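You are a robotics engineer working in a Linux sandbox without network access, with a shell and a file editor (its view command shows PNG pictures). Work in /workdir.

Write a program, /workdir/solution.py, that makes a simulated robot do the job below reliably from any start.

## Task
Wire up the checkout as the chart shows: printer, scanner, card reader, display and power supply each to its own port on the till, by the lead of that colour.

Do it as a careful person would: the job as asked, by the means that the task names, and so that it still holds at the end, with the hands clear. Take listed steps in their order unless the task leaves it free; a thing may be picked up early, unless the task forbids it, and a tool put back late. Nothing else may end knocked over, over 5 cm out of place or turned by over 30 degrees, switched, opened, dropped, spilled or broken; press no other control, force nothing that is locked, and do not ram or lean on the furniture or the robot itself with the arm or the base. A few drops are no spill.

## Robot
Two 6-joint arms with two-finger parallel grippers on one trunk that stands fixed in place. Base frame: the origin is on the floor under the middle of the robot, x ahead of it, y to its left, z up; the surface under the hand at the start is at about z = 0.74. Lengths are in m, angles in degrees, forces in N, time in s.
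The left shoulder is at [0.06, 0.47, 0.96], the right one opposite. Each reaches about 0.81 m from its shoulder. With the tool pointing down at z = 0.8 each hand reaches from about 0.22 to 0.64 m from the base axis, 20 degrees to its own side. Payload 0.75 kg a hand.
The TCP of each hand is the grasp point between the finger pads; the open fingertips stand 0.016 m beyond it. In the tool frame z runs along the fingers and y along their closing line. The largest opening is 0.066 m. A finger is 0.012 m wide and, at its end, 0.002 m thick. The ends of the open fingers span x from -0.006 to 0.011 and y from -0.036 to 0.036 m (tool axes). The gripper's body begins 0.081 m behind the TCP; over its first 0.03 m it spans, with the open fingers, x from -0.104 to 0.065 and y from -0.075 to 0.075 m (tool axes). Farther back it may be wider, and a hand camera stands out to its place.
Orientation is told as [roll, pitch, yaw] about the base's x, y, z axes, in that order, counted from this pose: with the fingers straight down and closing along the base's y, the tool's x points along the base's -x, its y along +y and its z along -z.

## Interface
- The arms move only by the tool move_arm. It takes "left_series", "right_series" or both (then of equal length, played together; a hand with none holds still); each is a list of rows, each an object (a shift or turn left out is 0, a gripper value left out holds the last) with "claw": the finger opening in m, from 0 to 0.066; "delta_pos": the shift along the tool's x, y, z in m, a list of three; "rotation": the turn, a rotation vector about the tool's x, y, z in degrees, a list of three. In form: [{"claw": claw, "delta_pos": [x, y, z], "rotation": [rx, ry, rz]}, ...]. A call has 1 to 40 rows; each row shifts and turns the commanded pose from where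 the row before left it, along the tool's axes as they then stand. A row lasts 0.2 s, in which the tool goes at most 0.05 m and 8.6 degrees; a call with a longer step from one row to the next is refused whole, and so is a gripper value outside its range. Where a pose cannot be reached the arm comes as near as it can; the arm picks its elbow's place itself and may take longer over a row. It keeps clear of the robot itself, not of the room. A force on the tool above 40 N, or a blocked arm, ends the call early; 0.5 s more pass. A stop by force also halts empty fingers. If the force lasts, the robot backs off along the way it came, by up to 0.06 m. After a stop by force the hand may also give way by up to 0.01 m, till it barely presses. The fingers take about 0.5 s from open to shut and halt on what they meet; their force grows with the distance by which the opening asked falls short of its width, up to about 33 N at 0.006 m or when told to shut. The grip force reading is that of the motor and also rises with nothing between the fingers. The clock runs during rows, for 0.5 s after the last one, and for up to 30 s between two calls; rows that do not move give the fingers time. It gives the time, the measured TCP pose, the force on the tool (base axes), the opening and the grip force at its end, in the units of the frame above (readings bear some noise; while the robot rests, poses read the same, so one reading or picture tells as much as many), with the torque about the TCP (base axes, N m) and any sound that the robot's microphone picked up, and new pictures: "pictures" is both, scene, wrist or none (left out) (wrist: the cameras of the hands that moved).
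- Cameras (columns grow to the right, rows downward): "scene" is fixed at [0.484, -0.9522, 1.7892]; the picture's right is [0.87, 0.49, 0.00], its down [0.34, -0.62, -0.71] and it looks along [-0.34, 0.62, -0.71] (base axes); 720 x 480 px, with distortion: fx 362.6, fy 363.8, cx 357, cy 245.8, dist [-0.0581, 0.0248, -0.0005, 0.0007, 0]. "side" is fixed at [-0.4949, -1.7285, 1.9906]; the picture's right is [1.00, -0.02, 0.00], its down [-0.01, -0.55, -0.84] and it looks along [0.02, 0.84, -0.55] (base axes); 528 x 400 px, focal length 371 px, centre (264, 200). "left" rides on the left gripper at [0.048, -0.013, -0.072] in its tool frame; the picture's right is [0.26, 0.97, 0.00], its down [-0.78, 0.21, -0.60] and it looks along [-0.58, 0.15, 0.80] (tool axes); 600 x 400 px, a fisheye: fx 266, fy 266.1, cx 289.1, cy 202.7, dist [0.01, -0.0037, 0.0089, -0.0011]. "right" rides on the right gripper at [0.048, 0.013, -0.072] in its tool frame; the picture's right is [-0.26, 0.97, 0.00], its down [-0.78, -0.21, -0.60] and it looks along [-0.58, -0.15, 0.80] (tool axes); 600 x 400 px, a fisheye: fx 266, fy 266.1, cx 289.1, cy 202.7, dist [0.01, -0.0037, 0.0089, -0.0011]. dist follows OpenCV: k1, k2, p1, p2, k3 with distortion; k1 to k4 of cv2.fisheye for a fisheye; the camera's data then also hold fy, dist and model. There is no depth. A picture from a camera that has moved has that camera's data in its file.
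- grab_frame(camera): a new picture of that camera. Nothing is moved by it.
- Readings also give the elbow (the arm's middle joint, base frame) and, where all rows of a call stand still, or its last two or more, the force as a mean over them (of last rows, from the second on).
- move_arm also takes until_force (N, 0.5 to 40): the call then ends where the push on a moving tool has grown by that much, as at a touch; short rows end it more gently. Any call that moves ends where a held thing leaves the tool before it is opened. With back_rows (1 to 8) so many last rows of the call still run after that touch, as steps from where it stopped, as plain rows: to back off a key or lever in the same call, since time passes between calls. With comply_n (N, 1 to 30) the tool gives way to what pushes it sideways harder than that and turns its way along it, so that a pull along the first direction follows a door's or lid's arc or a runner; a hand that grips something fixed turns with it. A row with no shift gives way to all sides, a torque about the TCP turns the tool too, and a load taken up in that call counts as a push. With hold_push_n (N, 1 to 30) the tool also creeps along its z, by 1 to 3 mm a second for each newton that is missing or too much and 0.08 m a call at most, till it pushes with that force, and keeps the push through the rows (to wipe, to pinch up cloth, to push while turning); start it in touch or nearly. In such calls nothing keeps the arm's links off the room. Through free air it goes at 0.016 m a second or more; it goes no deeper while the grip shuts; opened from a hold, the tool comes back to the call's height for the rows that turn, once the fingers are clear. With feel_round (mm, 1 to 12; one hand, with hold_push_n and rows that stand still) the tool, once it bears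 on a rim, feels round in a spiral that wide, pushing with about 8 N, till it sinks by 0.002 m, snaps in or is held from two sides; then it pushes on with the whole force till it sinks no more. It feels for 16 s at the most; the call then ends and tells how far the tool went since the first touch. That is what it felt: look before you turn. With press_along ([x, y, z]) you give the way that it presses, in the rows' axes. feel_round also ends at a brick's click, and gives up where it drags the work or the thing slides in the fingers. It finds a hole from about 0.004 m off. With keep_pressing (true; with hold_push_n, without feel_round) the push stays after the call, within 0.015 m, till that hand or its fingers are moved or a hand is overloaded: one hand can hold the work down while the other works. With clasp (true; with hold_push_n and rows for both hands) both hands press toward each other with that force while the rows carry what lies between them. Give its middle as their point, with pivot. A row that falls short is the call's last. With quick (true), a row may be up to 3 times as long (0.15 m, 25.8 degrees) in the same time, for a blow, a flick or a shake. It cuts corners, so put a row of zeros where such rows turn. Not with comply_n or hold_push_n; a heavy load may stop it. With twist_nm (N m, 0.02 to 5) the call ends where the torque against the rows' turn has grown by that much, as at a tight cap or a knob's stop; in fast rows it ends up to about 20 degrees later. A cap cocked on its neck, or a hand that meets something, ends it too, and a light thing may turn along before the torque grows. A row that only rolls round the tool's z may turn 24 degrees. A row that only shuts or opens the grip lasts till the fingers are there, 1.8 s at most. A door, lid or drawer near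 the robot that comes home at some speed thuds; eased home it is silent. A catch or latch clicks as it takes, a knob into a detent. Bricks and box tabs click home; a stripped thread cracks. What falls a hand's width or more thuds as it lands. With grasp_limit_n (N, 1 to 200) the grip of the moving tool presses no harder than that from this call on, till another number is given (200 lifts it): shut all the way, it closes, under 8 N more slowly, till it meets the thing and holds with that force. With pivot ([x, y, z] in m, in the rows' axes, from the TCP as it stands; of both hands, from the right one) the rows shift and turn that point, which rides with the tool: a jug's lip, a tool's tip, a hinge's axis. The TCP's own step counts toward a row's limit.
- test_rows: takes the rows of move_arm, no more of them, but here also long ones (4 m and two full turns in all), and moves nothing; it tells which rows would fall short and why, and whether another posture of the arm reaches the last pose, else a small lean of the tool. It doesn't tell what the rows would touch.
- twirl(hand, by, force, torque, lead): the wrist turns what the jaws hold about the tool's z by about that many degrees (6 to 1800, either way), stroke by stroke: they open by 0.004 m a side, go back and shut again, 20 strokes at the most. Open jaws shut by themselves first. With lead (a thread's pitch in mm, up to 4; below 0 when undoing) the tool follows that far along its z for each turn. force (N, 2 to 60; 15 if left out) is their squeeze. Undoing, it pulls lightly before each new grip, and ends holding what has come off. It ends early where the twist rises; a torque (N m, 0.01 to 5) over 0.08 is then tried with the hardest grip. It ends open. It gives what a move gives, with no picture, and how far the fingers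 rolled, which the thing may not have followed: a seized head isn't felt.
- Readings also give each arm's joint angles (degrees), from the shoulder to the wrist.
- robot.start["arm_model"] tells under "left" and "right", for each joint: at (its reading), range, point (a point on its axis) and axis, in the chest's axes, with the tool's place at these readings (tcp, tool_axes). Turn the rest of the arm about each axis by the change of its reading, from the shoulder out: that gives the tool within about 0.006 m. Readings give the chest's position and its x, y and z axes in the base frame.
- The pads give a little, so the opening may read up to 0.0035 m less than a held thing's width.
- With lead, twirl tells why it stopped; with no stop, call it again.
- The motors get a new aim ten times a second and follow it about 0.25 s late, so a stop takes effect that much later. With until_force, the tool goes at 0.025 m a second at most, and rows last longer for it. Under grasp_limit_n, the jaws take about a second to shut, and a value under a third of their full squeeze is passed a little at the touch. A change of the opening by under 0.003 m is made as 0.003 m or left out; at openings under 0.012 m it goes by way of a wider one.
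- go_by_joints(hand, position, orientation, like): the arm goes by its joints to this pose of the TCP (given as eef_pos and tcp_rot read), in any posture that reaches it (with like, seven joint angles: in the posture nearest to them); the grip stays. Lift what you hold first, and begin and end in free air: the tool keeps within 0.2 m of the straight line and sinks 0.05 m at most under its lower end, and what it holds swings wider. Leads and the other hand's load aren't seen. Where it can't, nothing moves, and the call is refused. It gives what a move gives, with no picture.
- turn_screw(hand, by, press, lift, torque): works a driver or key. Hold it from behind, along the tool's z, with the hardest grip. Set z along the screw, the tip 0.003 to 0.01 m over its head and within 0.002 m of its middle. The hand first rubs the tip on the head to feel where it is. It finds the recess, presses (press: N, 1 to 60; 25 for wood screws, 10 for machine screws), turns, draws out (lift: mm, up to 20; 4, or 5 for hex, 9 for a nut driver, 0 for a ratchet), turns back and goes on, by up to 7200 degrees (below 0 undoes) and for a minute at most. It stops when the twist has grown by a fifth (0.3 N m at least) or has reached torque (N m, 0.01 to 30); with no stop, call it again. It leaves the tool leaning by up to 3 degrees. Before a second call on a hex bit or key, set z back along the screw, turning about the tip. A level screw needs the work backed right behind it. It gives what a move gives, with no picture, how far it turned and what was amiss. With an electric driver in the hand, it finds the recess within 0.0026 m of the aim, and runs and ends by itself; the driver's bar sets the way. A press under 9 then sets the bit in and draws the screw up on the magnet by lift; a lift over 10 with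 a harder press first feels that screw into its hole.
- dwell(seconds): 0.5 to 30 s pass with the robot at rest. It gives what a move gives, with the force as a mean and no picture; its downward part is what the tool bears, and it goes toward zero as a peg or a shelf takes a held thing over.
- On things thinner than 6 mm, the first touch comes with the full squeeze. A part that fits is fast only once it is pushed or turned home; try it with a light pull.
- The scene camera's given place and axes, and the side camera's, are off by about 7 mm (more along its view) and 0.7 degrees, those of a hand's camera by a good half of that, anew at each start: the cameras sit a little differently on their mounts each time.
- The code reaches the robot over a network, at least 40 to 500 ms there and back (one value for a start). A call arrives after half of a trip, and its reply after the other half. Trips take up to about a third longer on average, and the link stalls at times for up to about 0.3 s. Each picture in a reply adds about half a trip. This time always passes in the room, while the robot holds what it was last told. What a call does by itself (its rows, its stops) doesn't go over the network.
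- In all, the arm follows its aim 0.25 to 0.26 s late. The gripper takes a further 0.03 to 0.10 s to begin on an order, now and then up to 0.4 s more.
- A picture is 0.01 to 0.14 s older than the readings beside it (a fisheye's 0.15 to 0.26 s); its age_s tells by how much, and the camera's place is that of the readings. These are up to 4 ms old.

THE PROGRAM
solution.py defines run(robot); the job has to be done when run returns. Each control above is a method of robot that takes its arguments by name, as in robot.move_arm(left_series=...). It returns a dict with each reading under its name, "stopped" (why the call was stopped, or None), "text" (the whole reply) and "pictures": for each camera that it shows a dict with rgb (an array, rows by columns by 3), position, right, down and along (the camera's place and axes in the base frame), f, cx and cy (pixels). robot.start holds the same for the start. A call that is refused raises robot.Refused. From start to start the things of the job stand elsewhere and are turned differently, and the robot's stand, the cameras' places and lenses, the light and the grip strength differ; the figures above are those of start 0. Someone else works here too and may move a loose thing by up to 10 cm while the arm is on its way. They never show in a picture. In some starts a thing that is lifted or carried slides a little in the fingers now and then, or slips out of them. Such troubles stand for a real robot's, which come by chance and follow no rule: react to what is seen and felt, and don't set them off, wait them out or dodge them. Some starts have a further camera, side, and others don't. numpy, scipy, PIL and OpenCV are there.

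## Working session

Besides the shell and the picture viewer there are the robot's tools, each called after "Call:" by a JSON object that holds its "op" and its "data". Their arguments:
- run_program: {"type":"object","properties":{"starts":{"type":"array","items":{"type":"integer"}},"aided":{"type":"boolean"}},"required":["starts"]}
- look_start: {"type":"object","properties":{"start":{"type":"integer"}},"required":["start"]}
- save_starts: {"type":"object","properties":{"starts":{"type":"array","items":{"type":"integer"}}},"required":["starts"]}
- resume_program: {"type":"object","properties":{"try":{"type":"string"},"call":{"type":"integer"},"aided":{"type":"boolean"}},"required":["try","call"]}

Start 0 reads:
time_s: 0.0
left_eef_pos: [0.3617, 0.2094, 1.0437]
left_tcp_rot: [0.6, 0.6, -0.2]
left_wrist_force: [-0.4, 0.3, -0.1]
left_moment: [-0.01, 0.0, 0.03]
left_opening: 0.066
left_finger_force: 0.0
left_joint angles: [40.8, 8.1, 0.0, 82.8, -0.1, 89.9, 40.6]
left_elbow: [0.137, 0.404, 1.249]
right_eef_pos: [0.2811, -0.0632, 1.0436]
right_tcp_rot: [-0.9, 0.5, 0.3]
right_wrist_force: [-0.2, 0.1, -0.2]
right_moment: [-0.01, -0.01, 0.05]
right_opening: 0.066
right_finger_force: 0.0
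right_joint angles: [61.5, 22.1, 0.0, 62.6, 0.0, 96.4, 61.1]
right_elbow: [0.1399, -0.3229, 1.2161]
chest position: [0.0002, 0.0, 0.9601]
chest axes: [[1.0, -0.0004, 0.0], [0.0004, 1.0, 0.0], [0.0, 0.0, 1.0]]
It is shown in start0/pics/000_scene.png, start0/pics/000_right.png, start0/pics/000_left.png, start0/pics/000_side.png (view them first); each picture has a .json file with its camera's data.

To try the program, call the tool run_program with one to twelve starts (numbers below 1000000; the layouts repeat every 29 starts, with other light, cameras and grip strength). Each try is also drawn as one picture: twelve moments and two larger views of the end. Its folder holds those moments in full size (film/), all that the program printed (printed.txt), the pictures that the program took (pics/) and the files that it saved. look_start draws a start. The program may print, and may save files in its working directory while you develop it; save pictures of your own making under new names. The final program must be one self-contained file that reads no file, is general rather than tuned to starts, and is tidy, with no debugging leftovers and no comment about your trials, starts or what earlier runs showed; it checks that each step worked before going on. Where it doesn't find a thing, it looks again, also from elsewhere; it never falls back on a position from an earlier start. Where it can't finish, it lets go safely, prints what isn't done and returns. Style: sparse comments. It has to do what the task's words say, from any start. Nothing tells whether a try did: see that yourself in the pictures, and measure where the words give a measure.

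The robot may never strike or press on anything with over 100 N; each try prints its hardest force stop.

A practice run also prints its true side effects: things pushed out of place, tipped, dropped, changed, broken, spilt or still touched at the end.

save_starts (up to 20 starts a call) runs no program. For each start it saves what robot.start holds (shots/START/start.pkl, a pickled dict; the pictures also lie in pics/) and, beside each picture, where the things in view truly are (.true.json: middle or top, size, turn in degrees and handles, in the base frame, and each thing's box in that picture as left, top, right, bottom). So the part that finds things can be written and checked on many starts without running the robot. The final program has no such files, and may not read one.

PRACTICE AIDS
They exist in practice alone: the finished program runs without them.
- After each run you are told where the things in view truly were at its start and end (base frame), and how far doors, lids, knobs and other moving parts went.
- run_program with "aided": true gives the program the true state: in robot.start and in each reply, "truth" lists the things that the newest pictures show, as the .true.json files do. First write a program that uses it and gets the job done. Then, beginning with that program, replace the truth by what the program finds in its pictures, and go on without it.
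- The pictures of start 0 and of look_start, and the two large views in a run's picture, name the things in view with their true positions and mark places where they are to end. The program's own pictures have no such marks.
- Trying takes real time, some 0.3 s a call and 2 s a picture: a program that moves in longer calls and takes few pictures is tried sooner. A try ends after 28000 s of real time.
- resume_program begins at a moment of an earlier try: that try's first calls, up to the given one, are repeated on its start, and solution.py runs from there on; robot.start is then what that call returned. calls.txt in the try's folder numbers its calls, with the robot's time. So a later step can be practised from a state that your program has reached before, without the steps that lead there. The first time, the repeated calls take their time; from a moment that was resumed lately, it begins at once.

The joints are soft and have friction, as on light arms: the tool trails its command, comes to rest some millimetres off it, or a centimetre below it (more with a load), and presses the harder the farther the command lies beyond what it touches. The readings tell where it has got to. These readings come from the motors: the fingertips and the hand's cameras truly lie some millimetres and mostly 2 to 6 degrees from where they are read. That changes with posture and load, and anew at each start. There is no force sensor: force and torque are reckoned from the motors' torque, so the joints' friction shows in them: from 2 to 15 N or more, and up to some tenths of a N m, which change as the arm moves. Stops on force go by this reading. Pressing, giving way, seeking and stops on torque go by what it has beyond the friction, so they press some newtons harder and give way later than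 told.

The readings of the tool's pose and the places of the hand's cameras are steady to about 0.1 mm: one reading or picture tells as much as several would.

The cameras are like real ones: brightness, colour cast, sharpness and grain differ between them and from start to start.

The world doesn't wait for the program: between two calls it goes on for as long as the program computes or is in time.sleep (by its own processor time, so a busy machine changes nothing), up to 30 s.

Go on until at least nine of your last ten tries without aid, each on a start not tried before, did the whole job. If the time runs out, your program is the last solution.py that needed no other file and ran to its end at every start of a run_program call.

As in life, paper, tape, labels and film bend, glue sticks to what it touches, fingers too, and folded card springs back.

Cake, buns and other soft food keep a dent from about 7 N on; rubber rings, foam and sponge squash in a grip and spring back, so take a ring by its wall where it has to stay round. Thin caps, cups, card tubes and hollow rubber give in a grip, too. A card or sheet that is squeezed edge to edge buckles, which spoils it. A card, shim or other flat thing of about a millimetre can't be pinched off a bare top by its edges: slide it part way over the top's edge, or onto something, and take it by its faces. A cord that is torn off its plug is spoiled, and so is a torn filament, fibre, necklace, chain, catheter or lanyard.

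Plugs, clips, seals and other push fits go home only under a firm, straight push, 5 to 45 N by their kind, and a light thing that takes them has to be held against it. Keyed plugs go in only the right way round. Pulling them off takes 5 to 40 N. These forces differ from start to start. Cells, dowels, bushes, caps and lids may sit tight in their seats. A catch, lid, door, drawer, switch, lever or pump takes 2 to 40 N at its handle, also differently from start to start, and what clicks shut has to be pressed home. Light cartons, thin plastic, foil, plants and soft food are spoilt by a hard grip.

```bash
cd /workdir; ls -laR . | head -50; nproc; free -g; python3 -c "import cv2, scipy, numpy; print(cv2.__version__, scipy.__version__, numpy.__version__)"; cat start0/pics/*.json
```

```text
.:
total 16
drwxr-xr-x  4 agent agent 4096 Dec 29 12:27 .
drwxr-xr-x 22 root  root  4096 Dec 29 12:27 ..
drwxr-xr-x  2 agent agent 4096 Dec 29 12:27 pics
drwxr-xr-x  3 agent agent 4096 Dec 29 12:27 start0

./pics:
total 8
drwxr-xr-x 2 agent agent 4096 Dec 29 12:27 .
drwxr-xr-x 4 agent agent 4096 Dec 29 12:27 ..

./start0:
total 12
drwxr-xr-x 3 agent agent 4096 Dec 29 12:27 .
drwxr-xr-x 4 agent agent 4096 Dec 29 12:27 ..
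drwxr-xr-x 2 agent agent 4096 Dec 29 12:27 pics

./start0/pics:
total 1372
drwxr-xr-x 2 agent agent   4096 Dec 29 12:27 .
drwxr-xr-x 3 agent agent   4096 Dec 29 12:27 ..
-rw-r--r-- 1 agent agent    273 Jan  1  1970 000_left.json
-rw-r--r-- 1 agent agent 391225 Jan  1  1970 000_left.png
-rw-r--r-- 1 agent agent    274 Jan  1  1970 000_right.json
-rw-r--r-- 1 agent agent 286944 Jan  1  1970 000_right.png
-rw-r--r-- 1 agent agent    275 Jan  1  1970 000_scene.json
-rw-r--r-- 1 agent agent 422503 Jan  1  1970 000_scene.png
-rw-r--r-- 1 agent agent    199 Jan  1  1970 000_side.json
-rw-r--r-- 1 agent agent 270177 Jan  1  1970 000_side.png
2
               total        used        free      shared  buff/cache   available
Mem:               3           0           3           0           0           3
Swap:              0           0           0
4.12.0 1.16.1 2.3.5
{"position": [0.3141, 0.1967, 1.1173], "right": [-0.2521, 0.9676, 0.0138], "down": [0.7829, 0.1955, 0.5906], "along": [0.5688, 0.1598, -0.8068], "f": 266.0, "cx": 289.1, "cy": 202.7, "fy": 266.1, "dist": [0.01, -0.0037, 0.0089, -0.0011], "model": "fisheye", "age_s": 0.218}{"position": [0.2327, -0.0492, 1.1162], "right": [0.252, 0.9676, -0.0163], "down": [0.7818, -0.1936, 0.5926], "along": [0.5703, -0.162, -0.8054], "f": 266.0, "cx": 289.1, "cy": 202.7, "fy": 266.1, "dist": [0.01, -0.0037, 0.0089, -0.0011], "model": "fisheye", "age_s": 0.193}{"position": [0.484, -0.9522, 1.7892], "right": [0.8738, 0.4862, 0.0], "down": [0.3429, -0.6163, -0.709], "along": [-0.3447, 0.6195, -0.7052], "f": 362.6, "cx": 357.0, "cy": 245.8, "fy": 363.8, "dist": [-0.0581, 0.0248, -0.0005, 0.0007, 0], "model": "radial", "age_s": 0.087}{"position": [-0.4949, -1.7285, 1.9906], "right": [0.9998, -0.0212, 0.0], "down": [-0.0116, -0.5482, -0.8362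], "along": [0.0177, 0.836, -0.5484], "f": 371.3, "cx": 264.0, "cy": 200.0, "age_s": 0.079}
```

View /workdir/start0/pics/000_scene.png

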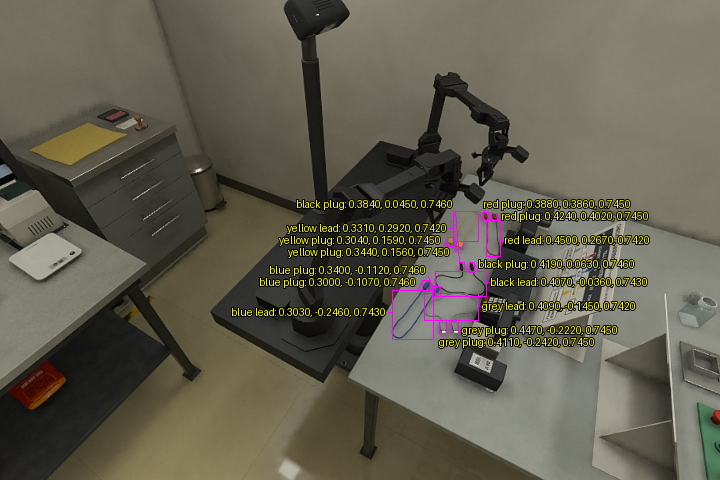

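View /workdir/start0/pics/000_right.png

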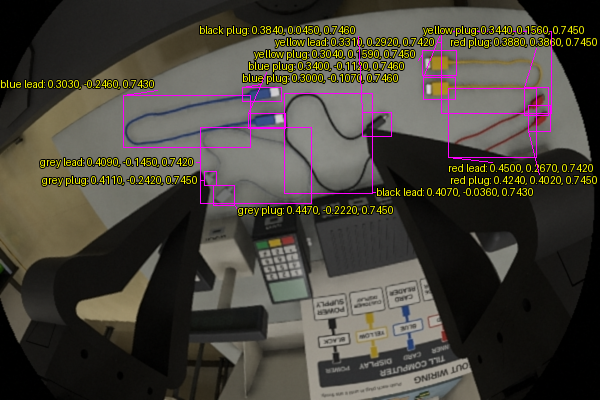

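View /workdir/start0/pics/000_left.png

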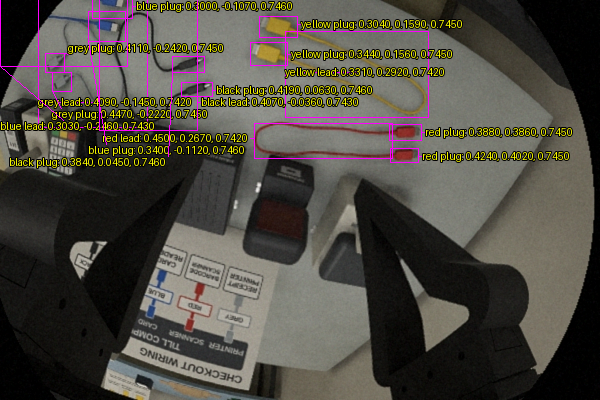

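View /workdir/start0/pics/000_side.png

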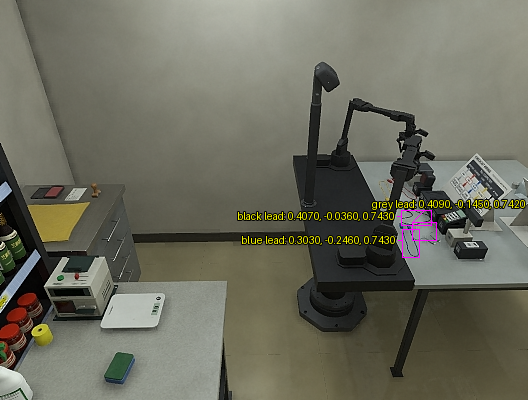

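Call:
{"op": "save_starts", "data": {"starts": [0,1,2,3,4,5,6,7,8,9,10,11,12,13,14]}}

```text
shots/0: start.pkl, pics/000_scene.true.json, pics/000_right.true.json, pics/000_left.true.json, pics/000_side.true.json
shots/1: start.pkl, pics/000_scene.true.json, pics/000_right.true.json, pics/000_left.true.json, pics/000_side.true.json
shots/2: start.pkl, pics/000_scene.true.json, pics/000_right.true.json, pics/000_left.true.json, pics/000_side.true.json
shots/3: start.pkl, pics/000_scene.true.json, pics/000_right.true.json, pics/000_left.true.json, pics/000_side.true.json
shots/4: start.pkl, pics/000_scene.true.json, pics/000_right.true.json, pics/000_left.true.json, pics/000_side.true.json
shots/5: start.pkl, pics/000_scene.true.json, pics/000_right.true.json, pics/000_left.true.json, pics/000_side.true.json
shots/6: start.pkl, pics/000_scene.true.json, pics/000_right.true.json, pics/000_left.true.json, pics/000_side.true.json
shots/7: start.pkl, pics/000_scene.true.json, pics/000_right.true.json, pics/000_left.true.json, pics/000_side.true.json
shots/8: start.pkl, pics/000_scene.true.json, pics/000_right.true.json, pics/000_left.true.json, pics/000_side.true.json
shots/9: start.pkl, pics/000_scene.true.json, pics/000_right.true.json, pics/000_left.true.json, pics/000_side.true.json
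shots/10: start.pkl, pics/000_scene.true.json, pics/000_right.true.json, pics/000_left.true.json, pics/000_side.true.json
shots/11: start.pkl, pics/000_scene.true.json, pics/000_right.true.json, pics/000_left.true.json, pics/000_side.true.json
shots/12: start.pkl, pics/000_scene.true.json, pics/000_right.true.json, pics/000_left.true.json, pics/000_side.true.json
shots/13: start.pkl, pics/000_scene.true.json, pics/000_right.true.json, pics/000_left.true.json, pics/000_side.true.json
shots/14: start.pkl, pics/000_scene.true.json, pics/000_right.true.json, pics/000_left.true.json, pics/000_side.true.json
```

```bash
cd /workdir; ls shots/0 shots/0/pics; cat shots/0/pics/000_scene.true.json; echo; python3 -c "
import pickle
s=pickle.load(open('shots/0/start.pkl','rb'))
for k,v in s.items():
    if k=='pictures':
        for c,p in v.items(): print(c,{a:(b if a!='rgb' else b.shape) for a,b in p.items()})
    else: print(k,':',v)
"
```

```text
shots/0:
pics
start.pkl

shots/0/pics:
000_left.json
000_left.png
000_left.true.json
000_right.json
000_right.png
000_right.true.json
000_scene.json
000_scene.png
000_scene.true.json
000_side.json
000_side.png
000_side.true.json
{"time_s": 0.0, "things": [{"name": "grey lead", "centre": [0.409, -0.145, 0.742], "corners": [[0.401, -0.222, 0.745], [0.49, -0.105, 0.742], [0.428, -0.075, 0.742], [0.335, -0.209, 0.742]], "top_z": 0.745, "box": [424, 293, 478, 320]}, {"name": "grey plug", "centre": [0.411, -0.242, 0.745], "size": [0.017, 0.01, 0.049], "yaw": -151.0, "tilt": 90, "foot_top_z": [0.74, 0.75], "box": [439, 320, 446, 333]}, {"name": "grey plug", "centre": [0.447, -0.222, 0.745], "size": [0.017, 0.01, 0.049], "yaw": -151.0, "tilt": 90, "foot_top_z": [0.74, 0.75], "box": [451, 320, 458, 333]}, {"name": "red lead", "centre": [0.45,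 0.267, 0.742], "corners": [[0.462, 0.171, 0.742], [0.493, 0.18, 0.742], [0.433, 0.382, 0.745], [0.397, 0.365, 0.745]], "top_z": 0.745, "box": [486, 220, 500, 256]}, {"name": "red plug", "centre": [0.388, 0.386, 0.745], "size": [0.017, 0.01, 0.049], "yaw": 25.0, "tilt": 90, "foot_top_z": [0.74, 0.75], "box": [483, 212, 488, 220]}, {"name": "red plug", "centre": [0.424, 0.402, 0.745], "size": [0.017, 0.01, 0.049], "yaw": 25.0, "tilt": 90, "foot_top_z": [0.74, 0.75], "box": [491, 213, 497, 220]}, {"name": "blue lead", "centre": [0.303, -0.246, 0.743], "corners": [[0.302, -0.346, 0.742], [0.337, -0.136, 0.746], [0.297, -0.132, 0.746], [0.276, -0.341, 0.742]], "top_z": 0.746, "box": [392, 290, 433, 339]}, {"name": "blue plug", "centre": [0.3, -0.107, 0.746], "size": [0.015, 0.013, 0.053], "yaw": -7.0, "tilt": 90, "foot_top_z": [0.74, 0.753], "box": [422, 280, 430, 291]}, {"name": "blue plug", "centre": [0.34, -0.112, 0.746], "size": [0.015, 0.013, 0.053], "yaw": -7.0, "tilt": 90, "foot_top_z": [0.74, 0.753], "box": [432, 286, 440, 296]}, {"name": "yellow lead", "centre": [0.331, 0.292, 0.742], "corners": [[0.345, 0.179, 0.745], [0.355, 0.385, 0.742], [0.322, 0.39, 0.742], [0.305, 0.181, 0.745]], "top_z": 0.745, "box": [453, 211, 478, 241]}, {"name": "yellow plug", "centre": [0.304, 0.159, 0.745], "size": [0.021, 0.011, 0.049], "yaw": 177.0, "tilt": 90, "foot_top_z": [0.74, 0.751], "box": [447, 237, 454, 246]}, {"name": "yellow plug", "centre": [0.344, 0.156, 0.745], "size": [0.021, 0.011, 0.049], "yaw": 177.0, "tilt": 90, "foot_top_z": [0.74, 0.751], "box": [456, 241, 463, 249]}, {"name": "black lead", "centre": [0.407, -0.036, 0.743], "corners": [[0.373, -0.092, 0.742], [0.493, -0.031, 0.742], [0.43, 0.043, 0.746], [0.318, -0.051, 0.742]], "top_z": 0.746, "box": [435, 271,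 486, 296]}, {"name": "black plug", "centre": [0.384, 0.045, 0.746], "size": [0.012, 0.012, 0.05], "yaw": 28.0, "tilt": 90, "foot_top_z": [0.74, 0.752], "box": [459, 262, 464, 271]}, {"name": "black plug", "centre": [0.419, 0.063, 0.746], "size": [0.012, 0.012, 0.05], "yaw": 28.0, "tilt": 90, "foot_top_z": [0.74, 0.752], "box": [469, 262, 474, 272]}]}
stopped : None
text : time_s: 0.0
left_eef_pos: [0.3617, 0.2094, 1.0437]
left_tcp_rot: [0.6, 0.6, -0.2]
left_wrist_force: [-0.4, 0.3, -0.1]
left_moment: [-0.01, 0.0, 0.03]
left_opening: 0.066
left_finger_force: 0.0
left_joint angles: [40.8, 8.1, 0.0, 82.8, -0.1, 89.9, 40.6]
left_elbow: [0.137, 0.404, 1.249]
right_eef_pos: [0.2811, -0.0632, 1.0436]
right_tcp_rot: [-0.9, 0.5, 0.3]
right_wrist_force: [-0.2, 0.1, -0.2]
right_moment: [-0.01, -0.01, 0.05]
right_opening: 0.066
right_finger_force: 0.0
right_joint angles: [61.5, 22.1, 0.0, 62.6, 0.0, 96.4, 61.1]
right_elbow: [0.1399, -0.3229, 1.2161]
chest position: [0.0002, 0.0, 0.9601]
chest axes: [[1.0, -0.0004, 0.0], [0.0004, 1.0, 0.0], [0.0, 0.0, 1.0]]
time_s : 0.0
left_eef_pos : [0.3617, 0.2094, 1.0437]
left_tcp_rot : [0.6, 0.6, -0.2]
left_wrist_force : [-0.4, 0.3, -0.1]
left_moment : [-0.01, 0.0, 0.03]
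left_opening : 0.066
left_finger_force : 0.0
left_joint angles : [40.8, 8.1, 0.0, 82.8, -0.1, 89.9, 40.6]
left_elbow : [0.137, 0.404, 1.249]
right_eef_pos : [0.2811, -0.0632, 1.0436]
right_tcp_rot : [-0.9, 0.5, 0.3]
right_wrist_force : [-0.2, 0.1, -0.2]
right_moment : [-0.01, -0.01, 0.05]
right_opening : 0.066
right_finger_force : 0.0
right_joint angles : [61.5, 22.1, 0.0, 62.6, 0.0, 96.4, 61.1]
right_elbow : [0.1399, -0.3229, 1.2161]
chest position : [0.0002, 0.0, 0.9601]
chest axes : [[1.0, -0.0004, 0.0], [0.0004, 1.0, 0.0], [0.0, 0.0, 1.0]]
scene {'position': array([ 0.484 , -0.9522,  1.7892]), 'right': array([0.8738, 0.4862, 0.    ]), 'down': array([ 0.3429, -0.6163, -0.709 ]), 'along': array([-0.3447,  0.6195, -0.7052]), 'f': 362.6, 'cx': 357.0, 'cy': 245.8, 'fy': 363.8, 'dist': array([-0.0581,  0.0248, -0.0005,  0.0007,  0.    ]), 'model': 'radial', 'age_s': 0.087, 'rgb': (480, 720, 3)}
right {'position': array([ 0.2327, -0.0492,  1.1162]), 'right': array([ 0.252 ,  0.9676, -0.0163]), 'down': array([ 0.7818, -0.1936,  0.5926]), 'along': array([ 0.5703, -0.162 , -0.8054]), 'f': 266.0, 'cx': 289.1, 'cy': 202.7, 'fy': 266.1, 'dist': array([ 0.01  , -0.0037,  0.0089, -0.0011]), 'model': 'fisheye', 'age_s': 0.193, 'rgb': (400, 600, 3)}
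left {'position': array([0.3141, 0.1967, 1.1173]), 'right': array([-0.2521,  0.9676,  0.0138]), 'down': array([0.7829, 0.1955, 0.5906]), 'along': array([ 0.5688,  0.1598, -0.8068]), 'f': 266.0, 'cx': 289.1, 'cy': 202.7, 'fy': 266.1, 'dist': array([ 0.01  , -0.0037,  0.0089, -0.0011]), 'model': 'fisheye', 'age_s': 0.218, 'rgb': (400, 600, 3)}
side {'position': array([-0.4949, -1.7285,  1.9906]), 'right': array([ 0.9998, -0.0212,  0.    ]), 'down': array([-0.0116, -0.5482, -0.8362]), 'along': array([ 0.0177,  0.836 , -0.5484]), 'f': 371.3, 'cx': 264.0, 'cy': 200.0, 'age_s': 0.079, 'rgb': (400, 528, 3)}
arm_model : {'left': {'at': [40.84, 8.15, 0.0, 82.82, -0.07, 89.91, 40.63], 'range': [[-175.0, 175.0], [-104.0, 70.0], [0.0, 0.0], [2.0, 178.0], [-175.0, 175.0], [-105.0, 126.0], [-175.0, 175.0]], 'point': [[0.06, 0.47, -0.048], [0.06, 0.47, 0.0], [0.06, 0.47, 0.0], [0.1368, 0.4037, 0.2885], [0.288, 0.2729, 0.2852], [0.3637, 0.2075, 0.2835], [0.3626, 0.2087, 0.1787]], 'axis': [[0.0, 0.0, -1.0], [0.6539, 0.7566, 0.0], [0.0, 0.0, 0.0], [0.6539, 0.7566, 0.0], [-0.7565, 0.6538, 0.0169], [0.6539, 0.7566, 0.0012], [0.0109, -0.0109, 0.9999]], 'slides': [False, False, False, False, False, False, False], 'tcp': [0.3616, 0.2097, 0.0837], 'tool_axes': [[-0.9999, 0.0028, 0.0101], [0.0029, 0.9999, 0.0109], [-0.0101, 0.0109, -0.9999]]}, 'right': {'at': [61.47, 22.08, 0.0, 62.6, 0.04, 96.35, 61.12], 'range': [[-175.0, 175.0], [-104.0, 70.0], [0.0, 0.0], [2.0, 178.0], [-175.0, 175.0], [-105.0, 126.0], [-175.0, 175.0]], 'point': [[0.06, -0.47, -0.048], [0.06, -0.47, 0.0], [0.06, -0.47, 0.0], [0.1402, -0.3224, 0.2556], [0.2354, -0.1475, 0.2741], [0.2829, -0.06, 0.2834], [0.282, -0.0617, 0.1787]], 'axis': [[0.0, 0.0, 1.0], [-0.8785, 0.4777, 0.0], [0.0, 0.0, 0.0], [-0.8785, 0.4777, 0.0], [0.4756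, 0.8748, 0.0927], [-0.8786, 0.4776, 0.0006], [-0.0092, -0.0156, -0.9998]], 'slides': [False, False, False, False, False, False, False], 'tcp': [0.2812, -0.0631, 0.0837], 'tool_axes': [[-1.0, -0.0052, 0.0085], [-0.0054, 0.9999, -0.0155], [-0.0084, -0.0156, -0.9998]]}}
```

```bash
cd /workdir; mkdir -p v; cat > mont.py <<'E'
import sys, cv2, numpy as np
def mont(files, out, cols=2, scale=1.0, crop=None, label=True):
    ims=[]
    for f in files:
        im=cv2.imread(f) if isinstance(f,str) else f
        if crop: im=im[crop[1]:crop[3],crop[0]:crop[2]]
        im=cv2.resize(im,None,fx=scale,fy=scale,interpolation=cv2.INTER_CUBIC if scale>1 else cv2.INTER_AREA)
        if label and isinstance(f,str): cv2.putText(im,'/'.join(f.split('/')[-3:]),(3,12),0,0.4,(0,255,255),1)
        ims.append(im)
    h=max(i.shape[0] for i in ims); w=max(i.shape[1] for i in ims)
    rows=(len(ims)+cols-1)//cols
    M=np.zeros((rows*h,cols*w,3),np.uint8)
    for k,i in enumerate(ims): M[k//cols*h:k//cols*h+i.shape[0],k%cols*w:k%cols*w+i.shape[1]]=i
    cv2.imwrite(out,M)
if __name__=='__main__':
    mont(sys.argv[4:],sys.argv[1],int(sys.argv[2]),float(sys.argv[3]))
E
python3 mont.py v/a.png 3 1 $(for i in 0 1 2 3; do echo shots/$i/pics/000_scene.png shots/$i/pics/000_right.png shots/$i/pics/000_left.png; done)
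python3 - <<'E'
import json
for s in range(15):
    th={}
    for c in ['scene','left','right','side']:
        try: d=json.load(open(f'/workdir/shots/{s}/pics/000_{c}.true.json'))
        except: continue
        for t in d['things']: th[(t['name'],tuple(t['centre']))]=t
    print(s)
    for k,t in sorted(th.items()):
        if 'lead' not in k[0]: print('  ',t['name'],t['centre'],t.get('size'),t.get('yaw'))
E
```

```text
0
   black plug [0.384, 0.045, 0.746] [0.012, 0.012, 0.05] 28.0
   black plug [0.419, 0.063, 0.746] [0.012, 0.012, 0.05] 28.0
   blue plug [0.3, -0.107, 0.746] [0.015, 0.013, 0.053] -7.0
   blue plug [0.34, -0.112, 0.746] [0.015, 0.013, 0.053] -7.0
   grey plug [0.411, -0.242, 0.745] [0.017, 0.01, 0.049] -151.0
   grey plug [0.447, -0.222, 0.745] [0.017, 0.01, 0.049] -151.0
   red plug [0.388, 0.386, 0.745] [0.017, 0.01, 0.049] 25.0
   red plug [0.424, 0.402, 0.745] [0.017, 0.01, 0.049] 25.0
   yellow plug [0.304, 0.159, 0.745] [0.021, 0.011, 0.049] 177.0
   yellow plug [0.344, 0.156, 0.745] [0.021, 0.011, 0.049] 177.0
1
   black plug [0.398, 0.087, 0.746] [0.012, 0.012, 0.05] 21.0
   black plug [0.435, 0.102, 0.746] [0.012, 0.012, 0.05] 21.0
   blue plug [0.287, -0.098, 0.746] [0.015, 0.013, 0.053] 32.0
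   blue plug [0.324, -0.075, 0.747] [0.015, 0.013, 0.053] 41.0
   grey plug [0.314, -0.301, 0.745] [0.017, 0.01, 0.049] 178.0
   grey plug [0.359, -0.31, 0.745] [0.017, 0.01, 0.049] 174.0
   red plug [0.388, 0.405, 0.745] [0.017, 0.01, 0.049] -26.0
   red plug [0.422, 0.385, 0.745] [0.017, 0.01, 0.049] -28.0
   yellow plug [0.304, 0.08, 0.745] [0.021, 0.011, 0.049] 162.0
   yellow plug [0.338, 0.065, 0.745] [0.021, 0.011, 0.049] 166.0
2
   black plug [0.419, 0.078, 0.746] [0.012, 0.012, 0.05] 13.0
   black plug [0.458, 0.087, 0.746] [0.012, 0.012, 0.05] 13.0
   blue plug [0.299, -0.083, 0.746] [0.015, 0.013, 0.053] 7.0
   blue plug [0.338, -0.078, 0.746] [0.015, 0.013, 0.053] 7.0
   grey plug [0.392, -0.318, 0.745] [0.017, 0.01, 0.049] -161.0
   grey plug [0.43, -0.305, 0.745] [0.017, 0.01, 0.049] -161.0
   red plug [0.317, 0.44, 0.745] [0.017, 0.01, 0.049] -10.0
   red plug [0.356, 0.433, 0.745] [0.017, 0.01, 0.049] -10.0
   yellow plug [0.272, 0.114, 0.745] [0.021, 0.011, 0.049] 151.0
   yellow plug [0.307, 0.094, 0.745] [0.021, 0.011, 0.049] 151.0
3
   black plug [0.413, 0.093, 0.746] [0.012, 0.012, 0.05] 14.0
   black plug [0.452, 0.103, 0.746] [0.012, 0.012, 0.05] 14.0
   blue plug [0.323, -0.086, 0.746] [0.015, 0.013, 0.053] 12.0
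   blue plug [0.362, -0.078, 0.747] [0.015, 0.013, 0.053] 11.0
   grey plug [0.395, -0.221, 0.745] [0.017, 0.01, 0.049] 164.0
   grey plug [0.433, -0.232, 0.745] [0.017, 0.01, 0.049] 164.0
   red plug [0.408, 0.422, 0.745] [0.017, 0.01, 0.049] -4.0
   red plug [0.448, 0.419, 0.745] [0.017, 0.01, 0.049] -4.0
   yellow plug [0.291, 0.217, 0.745] [0.021, 0.011, 0.049] 173.0
   yellow plug [0.331, 0.213, 0.745] [0.021, 0.011, 0.049] 173.0
4
   black plug [0.389, 0.129, 0.746] [0.012, 0.012, 0.05] 11.0
   black plug [0.428, 0.137, 0.746] [0.012, 0.012, 0.05] 11.0
   blue plug [0.293, -0.024, 0.746] [0.015, 0.013, 0.053] 26.0
   blue plug [0.329, -0.007, 0.746] [0.015, 0.013, 0.053] 26.0
   grey plug [0.377, -0.317, 0.745] [0.017, 0.01, 0.049] -150.0
   grey plug [0.411, -0.297, 0.745] [0.017, 0.01, 0.049] -150.0
   red plug [0.296, 0.417, 0.745] [0.017, 0.01, 0.049] 15.0
   red plug [0.335, 0.427, 0.745] [0.017, 0.01, 0.049] 15.0
   yellow plug [0.303, 0.202, 0.745] [0.021, 0.011, 0.049] -179.0
   yellow plug [0.343, 0.203, 0.745] [0.021, 0.011, 0.049] -179.0
5
   black plug [0.382, 0.05, 0.746] [0.012, 0.012, 0.05] 21.0
   black plug [0.42, 0.064, 0.746] [0.012, 0.012, 0.05] 21.0
   blue plug [0.254, -0.059, 0.746] [0.015, 0.013, 0.053] 2.0
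   blue plug [0.294, -0.057, 0.746] [0.015, 0.013, 0.053] 2.0
   grey plug [0.366, -0.324, 0.745] [0.017, 0.01, 0.049] 167.0
   grey plug [0.405, -0.333, 0.745] [0.017, 0.01, 0.049] 167.0
   red plug [0.409, 0.284, 0.745] [0.017, 0.01, 0.049] -36.0
   red plug [0.441, 0.26, 0.745] [0.017, 0.01, 0.049] -36.0
   yellow plug [0.324, 0.142, 0.745] [0.021, 0.011, 0.049] 176.0
   yellow plug [0.364, 0.139, 0.745] [0.021, 0.011, 0.049] 176.0
6
   black plug [0.43, 0.055, 0.746] [0.012, 0.012, 0.05] -2.0
   black plug [0.47, 0.054, 0.746] [0.012, 0.012, 0.05] -2.0
   blue plug [0.309, 0.01, 0.746] [0.015, 0.013, 0.053] -20.0
   blue plug [0.346, -0.004, 0.746] [0.015, 0.013, 0.053] -20.0
   grey plug [0.366, -0.414, 0.745] [0.017, 0.01, 0.049] -176.0
   grey plug [0.406, -0.412, 0.745] [0.017, 0.01, 0.049] -176.0
   red plug [0.375, 0.277, 0.745] [0.017, 0.01, 0.049] 25.0
   red plug [0.411, 0.294, 0.745] [0.017, 0.01, 0.049] 25.0
   yellow plug [0.288, 0.146, 0.745] [0.021, 0.011, 0.049] 171.0
   yellow plug [0.327, 0.139, 0.745] [0.021, 0.011, 0.049] 171.0
7
   black plug [0.408, 0.122, 0.746] [0.012, 0.012, 0.05] 5.0
   black plug [0.448, 0.126, 0.746] [0.012, 0.012, 0.05] 5.0
   blue plug [0.265, -0.042, 0.746] [0.015, 0.013, 0.053] -22.0
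   blue plug [0.302, -0.057, 0.746] [0.015, 0.013, 0.053] -22.0
   grey plug [0.378, -0.364, 0.745] [0.017, 0.01, 0.049] -169.0
   grey plug [0.417, -0.357, 0.745] [0.017, 0.01, 0.049] -169.0
   red plug [0.395, 0.418, 0.745] [0.017, 0.01, 0.049] -1.0
   red plug [0.435, 0.418, 0.745] [0.017, 0.01, 0.049] -1.0
   wiring chart [0.756, -0.074, 0.873] [0.42, 0.193, 0.265] -92.0
   yellow plug [0.3, 0.074, 0.745] [0.021, 0.011, 0.049] 172.0
   yellow plug [0.34, 0.068, 0.745] [0.021, 0.011, 0.049] 172.0
8
   black plug [0.408, 0.152, 0.746] [0.012, 0.012, 0.05] -37.0
   black plug [0.441, 0.128, 0.746] [0.012, 0.012, 0.05] -37.0
   blue plug [0.269, -0.011, 0.746] [0.015, 0.013, 0.053] -3.0
   blue plug [0.311, -0.013, 0.747] [0.015, 0.013, 0.053] -2.0
   grey plug [0.41, -0.242, 0.745] [0.017, 0.01, 0.049] -178.0
   grey plug [0.45, -0.24, 0.745] [0.017, 0.01, 0.049] -178.0
   red plug [0.285, 0.414, 0.745] [0.017, 0.01, 0.049] -22.0
   red plug [0.322, 0.4, 0.745] [0.017, 0.01, 0.049] -22.0
   yellow plug [0.293, 0.152, 0.745] [0.021, 0.011, 0.049] 167.0
   yellow plug [0.332, 0.143, 0.745] [0.021, 0.011, 0.049] 167.0
9
   black plug [0.422, 0.168, 0.746] [0.012, 0.012, 0.05] 10.0
   black plug [0.461, 0.175, 0.746] [0.012, 0.012, 0.05] 10.0
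   blue plug [0.256, 0.005, 0.746] [0.015, 0.013, 0.053] 6.0
   blue plug [0.296, 0.009, 0.746] [0.015, 0.013, 0.053] 6.0
   grey plug [0.396, -0.324, 0.745] [0.017, 0.01, 0.049] 168.0
   grey plug [0.435, -0.332, 0.745] [0.017, 0.01, 0.049] 168.0
   red plug [0.319, 0.461, 0.745] [0.017, 0.01, 0.049] -15.0
   red plug [0.357, 0.45, 0.745] [0.017, 0.01, 0.049] -15.0
   yellow plug [0.298, 0.125, 0.745] [0.021, 0.011, 0.049] 155.0
   yellow plug [0.334, 0.108, 0.745] [0.021, 0.011, 0.049] 155.0
10
   black plug [0.341, 0.048, 0.746] [0.012, 0.012, 0.05] 1.0
   black plug [0.381, 0.049, 0.746] [0.012, 0.012, 0.05] 1.0
   blue plug [0.309, -0.13, 0.746] [0.015, 0.013, 0.053] 19.0
   blue plug [0.346, -0.117, 0.746] [0.015, 0.013, 0.053] 19.0
   grey plug [0.376, -0.24, 0.745] [0.017, 0.01, 0.049] -161.0
   grey plug [0.414, -0.227, 0.745] [0.017, 0.01, 0.049] -161.0
   red plug [0.381, 0.411, 0.745] [0.017, 0.01, 0.049] 0.0
   red plug [0.421, 0.411, 0.745] [0.017, 0.01, 0.049] 0.0
   yellow plug [0.333, 0.154, 0.745] [0.021, 0.011, 0.049] -172.0
   yellow plug [0.373, 0.159, 0.745] [0.021, 0.011, 0.049] -172.0
11
   black plug [0.411, 0.11, 0.746] [0.012, 0.012, 0.05] 2.0
   black plug [0.434, 0.092, 0.746] [0.012, 0.012, 0.05] 12.0
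   blue plug [0.276, -0.091, 0.746] [0.015, 0.013, 0.053] 14.0
   blue plug [0.315, -0.081, 0.746] [0.015, 0.013, 0.053] 14.0
   grey plug [0.4, -0.293, 0.745] [0.017, 0.01, 0.049] 175.0
   grey plug [0.44, -0.296, 0.745] [0.017, 0.01, 0.049] 174.0
   red plug [0.387, 0.337, 0.745] [0.017, 0.01, 0.049] -13.0
   red plug [0.443, 0.281, 0.745] [0.017, 0.01, 0.049] -5.0
   yellow plug [0.287, 0.038, 0.746] [0.021, 0.011, 0.049] 168.0
   yellow plug [0.34, 0.025, 0.745] [0.021, 0.011, 0.049] 158.0
12
   black plug [0.328, 0.035, 0.746] [0.012, 0.012, 0.05] -15.0
   black plug [0.367, 0.025, 0.746] [0.012, 0.012, 0.05] -15.0
   blue plug [0.277, -0.172, 0.746] [0.015, 0.013, 0.053] 28.0
   blue plug [0.312, -0.152, 0.746] [0.015, 0.013, 0.053] 30.0
   grey plug [0.364, -0.42, 0.745] [0.017, 0.01, 0.049] 177.0
   grey plug [0.42, -0.442, 0.746] [0.017, 0.01, 0.049] 177.0
   red plug [0.332, 0.37, 0.745] [0.017, 0.01, 0.049] 19.0
   red plug [0.369, 0.383, 0.745] [0.017, 0.01, 0.049] 19.0
   wiring chart [0.7, 0.03, 0.873] [0.42, 0.193, 0.265] -91.0
   yellow plug [0.215, 0.072, 0.745] [0.021, 0.011, 0.049] -174.0
   yellow plug [0.255, 0.077, 0.745] [0.021, 0.011, 0.049] -174.0
13
   black plug [0.422, 0.198, 0.746] [0.012, 0.012, 0.05] 23.0
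   black plug [0.458, 0.214, 0.746] [0.012, 0.012, 0.05] 23.0
   blue plug [0.307, -0.015, 0.746] [0.015, 0.013, 0.053] -16.0
   blue plug [0.345, -0.026, 0.746] [0.015, 0.013, 0.053] -16.0
   grey plug [0.399, -0.194, 0.745] [0.017, 0.01, 0.049] 149.0
   grey plug [0.434, -0.215, 0.745] [0.017, 0.01, 0.049] 149.0
   red plug [0.324, 0.503, 0.745] [0.017, 0.01, 0.049] -26.0
   red plug [0.36, 0.485, 0.745] [0.017, 0.01, 0.049] -26.0
   wiring chart [0.755, 0.138, 0.873] [0.42, 0.193, 0.265] -87.0
   yellow plug [0.277, 0.154, 0.745] [0.021, 0.011, 0.049] 164.0
   yellow plug [0.315, 0.143, 0.745] [0.021, 0.011, 0.049] 164.0
14
   black plug [0.402, 0.09, 0.746] [0.012, 0.012, 0.05] -21.0
   black plug [0.441, 0.078, 0.746] [0.012, 0.012, 0.05] -20.0
   blue plug [0.248, -0.06, 0.746] [0.015, 0.013, 0.053] 12.0
   blue plug [0.291, -0.034, 0.746] [0.015, 0.013, 0.053] 11.0
   grey plug [0.281, -0.291, 0.745] [0.017, 0.01, 0.049] 169.0
   grey plug [0.33, -0.285, 0.746] [0.017, 0.01, 0.049] 173.0
   red plug [0.425, 0.472, 0.745] [0.017, 0.01, 0.049] -3.0
   red plug [0.465, 0.471, 0.745] [0.017, 0.01, 0.049] -4.0
   yellow plug [0.268, 0.082, 0.745] [0.021, 0.011, 0.049] 154.0
   yellow plug [0.306, 0.069, 0.745] [0.021, 0.011, 0.049] 153.0
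```

View /workdir/v/a.png

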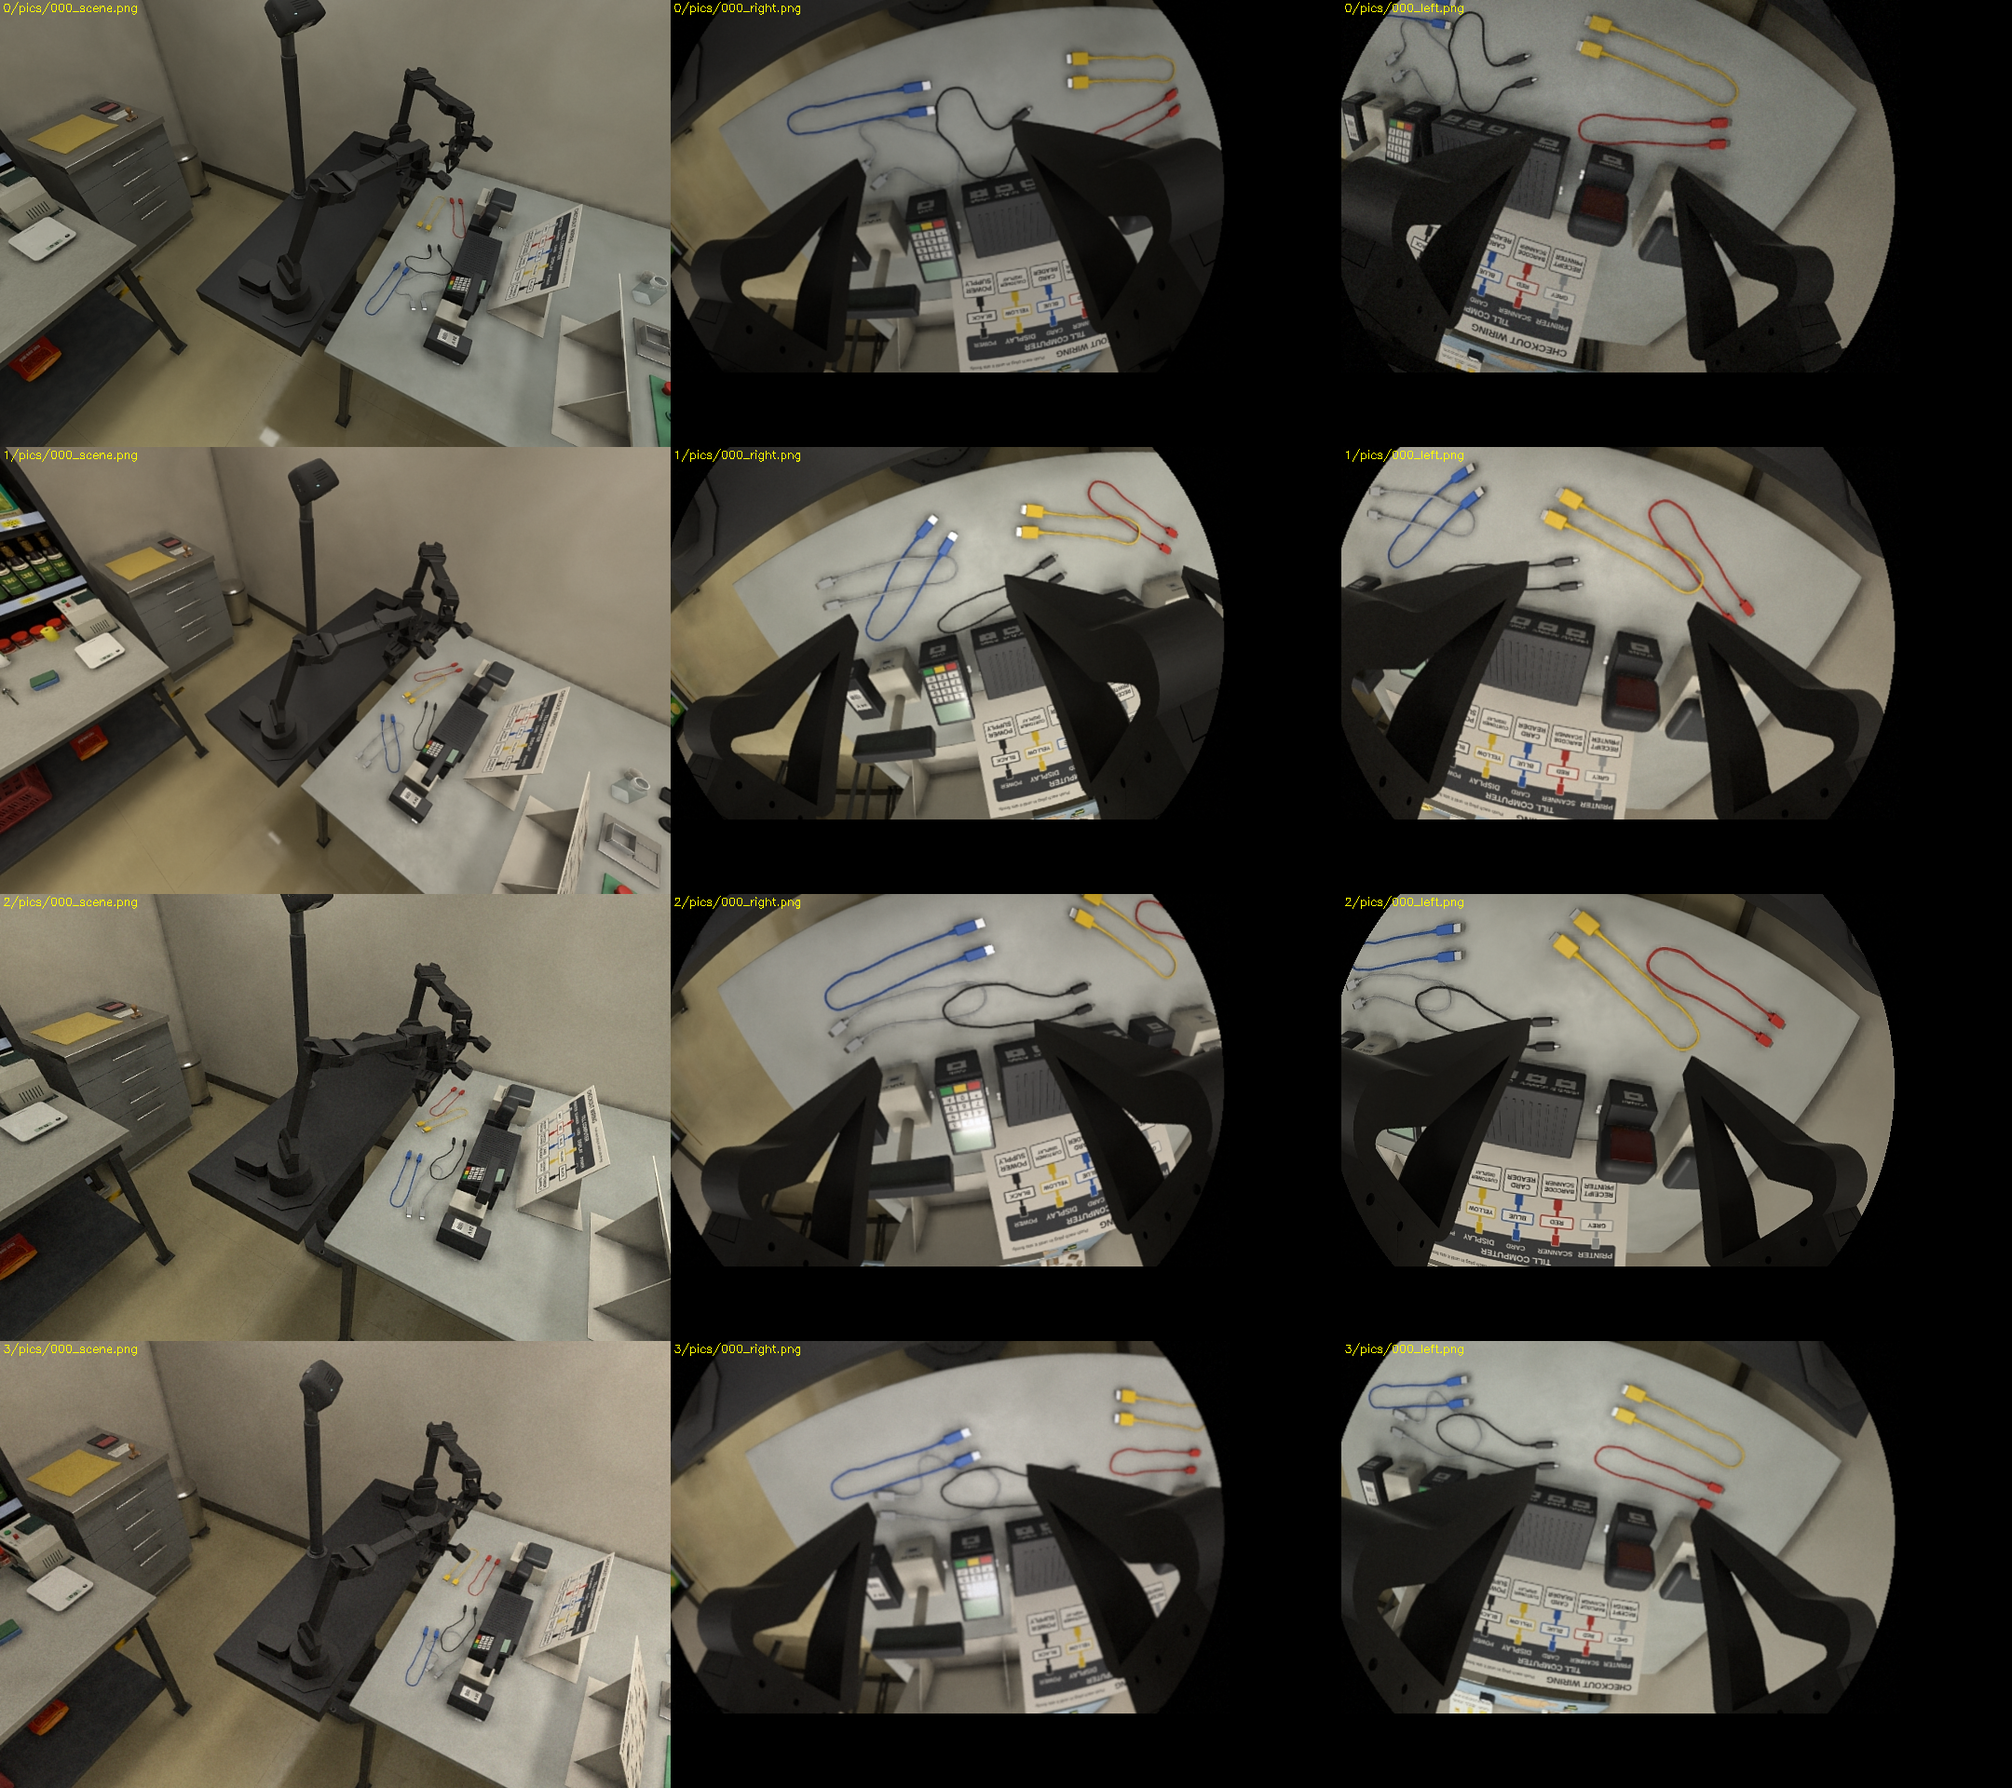

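Call:
{"op": "save_starts", "data": {"starts": [15,16,17,18,19,20,21,22,23,24,25,26,27,28]}}

```text
shots/15: start.pkl, pics/000_scene.true.json, pics/000_right.true.json, pics/000_left.true.json, pics/000_side.true.json
shots/16: start.pkl, pics/000_scene.true.json, pics/000_right.true.json, pics/000_left.true.json, pics/000_side.true.json
shots/17: start.pkl, pics/000_scene.true.json, pics/000_right.true.json, pics/000_left.true.json, pics/000_side.true.json
shots/18: start.pkl, pics/000_scene.true.json, pics/000_right.true.json, pics/000_left.true.json, pics/000_side.true.json
shots/19: start.pkl, pics/000_scene.true.json, pics/000_right.true.json, pics/000_left.true.json, pics/000_side.true.json
shots/20: start.pkl, pics/000_scene.true.json, pics/000_right.true.json, pics/000_left.true.json, pics/000_side.true.json
shots/21: start.pkl, pics/000_scene.true.json, pics/000_right.true.json, pics/000_left.true.json, pics/000_side.true.json
shots/22: start.pkl, pics/000_scene.true.json, pics/000_right.true.json, pics/000_left.true.json, pics/000_side.true.json
shots/23: start.pkl, pics/000_scene.true.json, pics/000_right.true.json, pics/000_left.true.json, pics/000_side.true.json
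shots/24: start.pkl, pics/000_scene.true.json, pics/000_right.true.json, pics/000_left.true.json, pics/000_side.true.json
shots/25: start.pkl, pics/000_scene.true.json, pics/000_right.true.json, pics/000_left.true.json, pics/000_side.true.json
shots/26: start.pkl, pics/000_scene.true.json, pics/000_right.true.json, pics/000_left.true.json, pics/000_side.true.json
shots/27: start.pkl, pics/000_scene.true.json, pics/000_right.true.json, pics/000_left.true.json, pics/000_side.true.json
shots/28: start.pkl, pics/000_scene.true.json, pics/000_right.true.json, pics/000_left.true.json, pics/000_side.true.json
```

```bash
cd /workdir; python3 - <<'E'
from mont import mont
mont([f'shots/{i}/pics/000_scene.png' for i in range(15)],'v/a.png',5,1.5,(340,170,640,430))
mont([f'shots/{i}/pics/000_scene.png' for i in range(15,29)],'v/b.png',5,1.5,(340,170,640,430))
E
```

```text
(no output)
```

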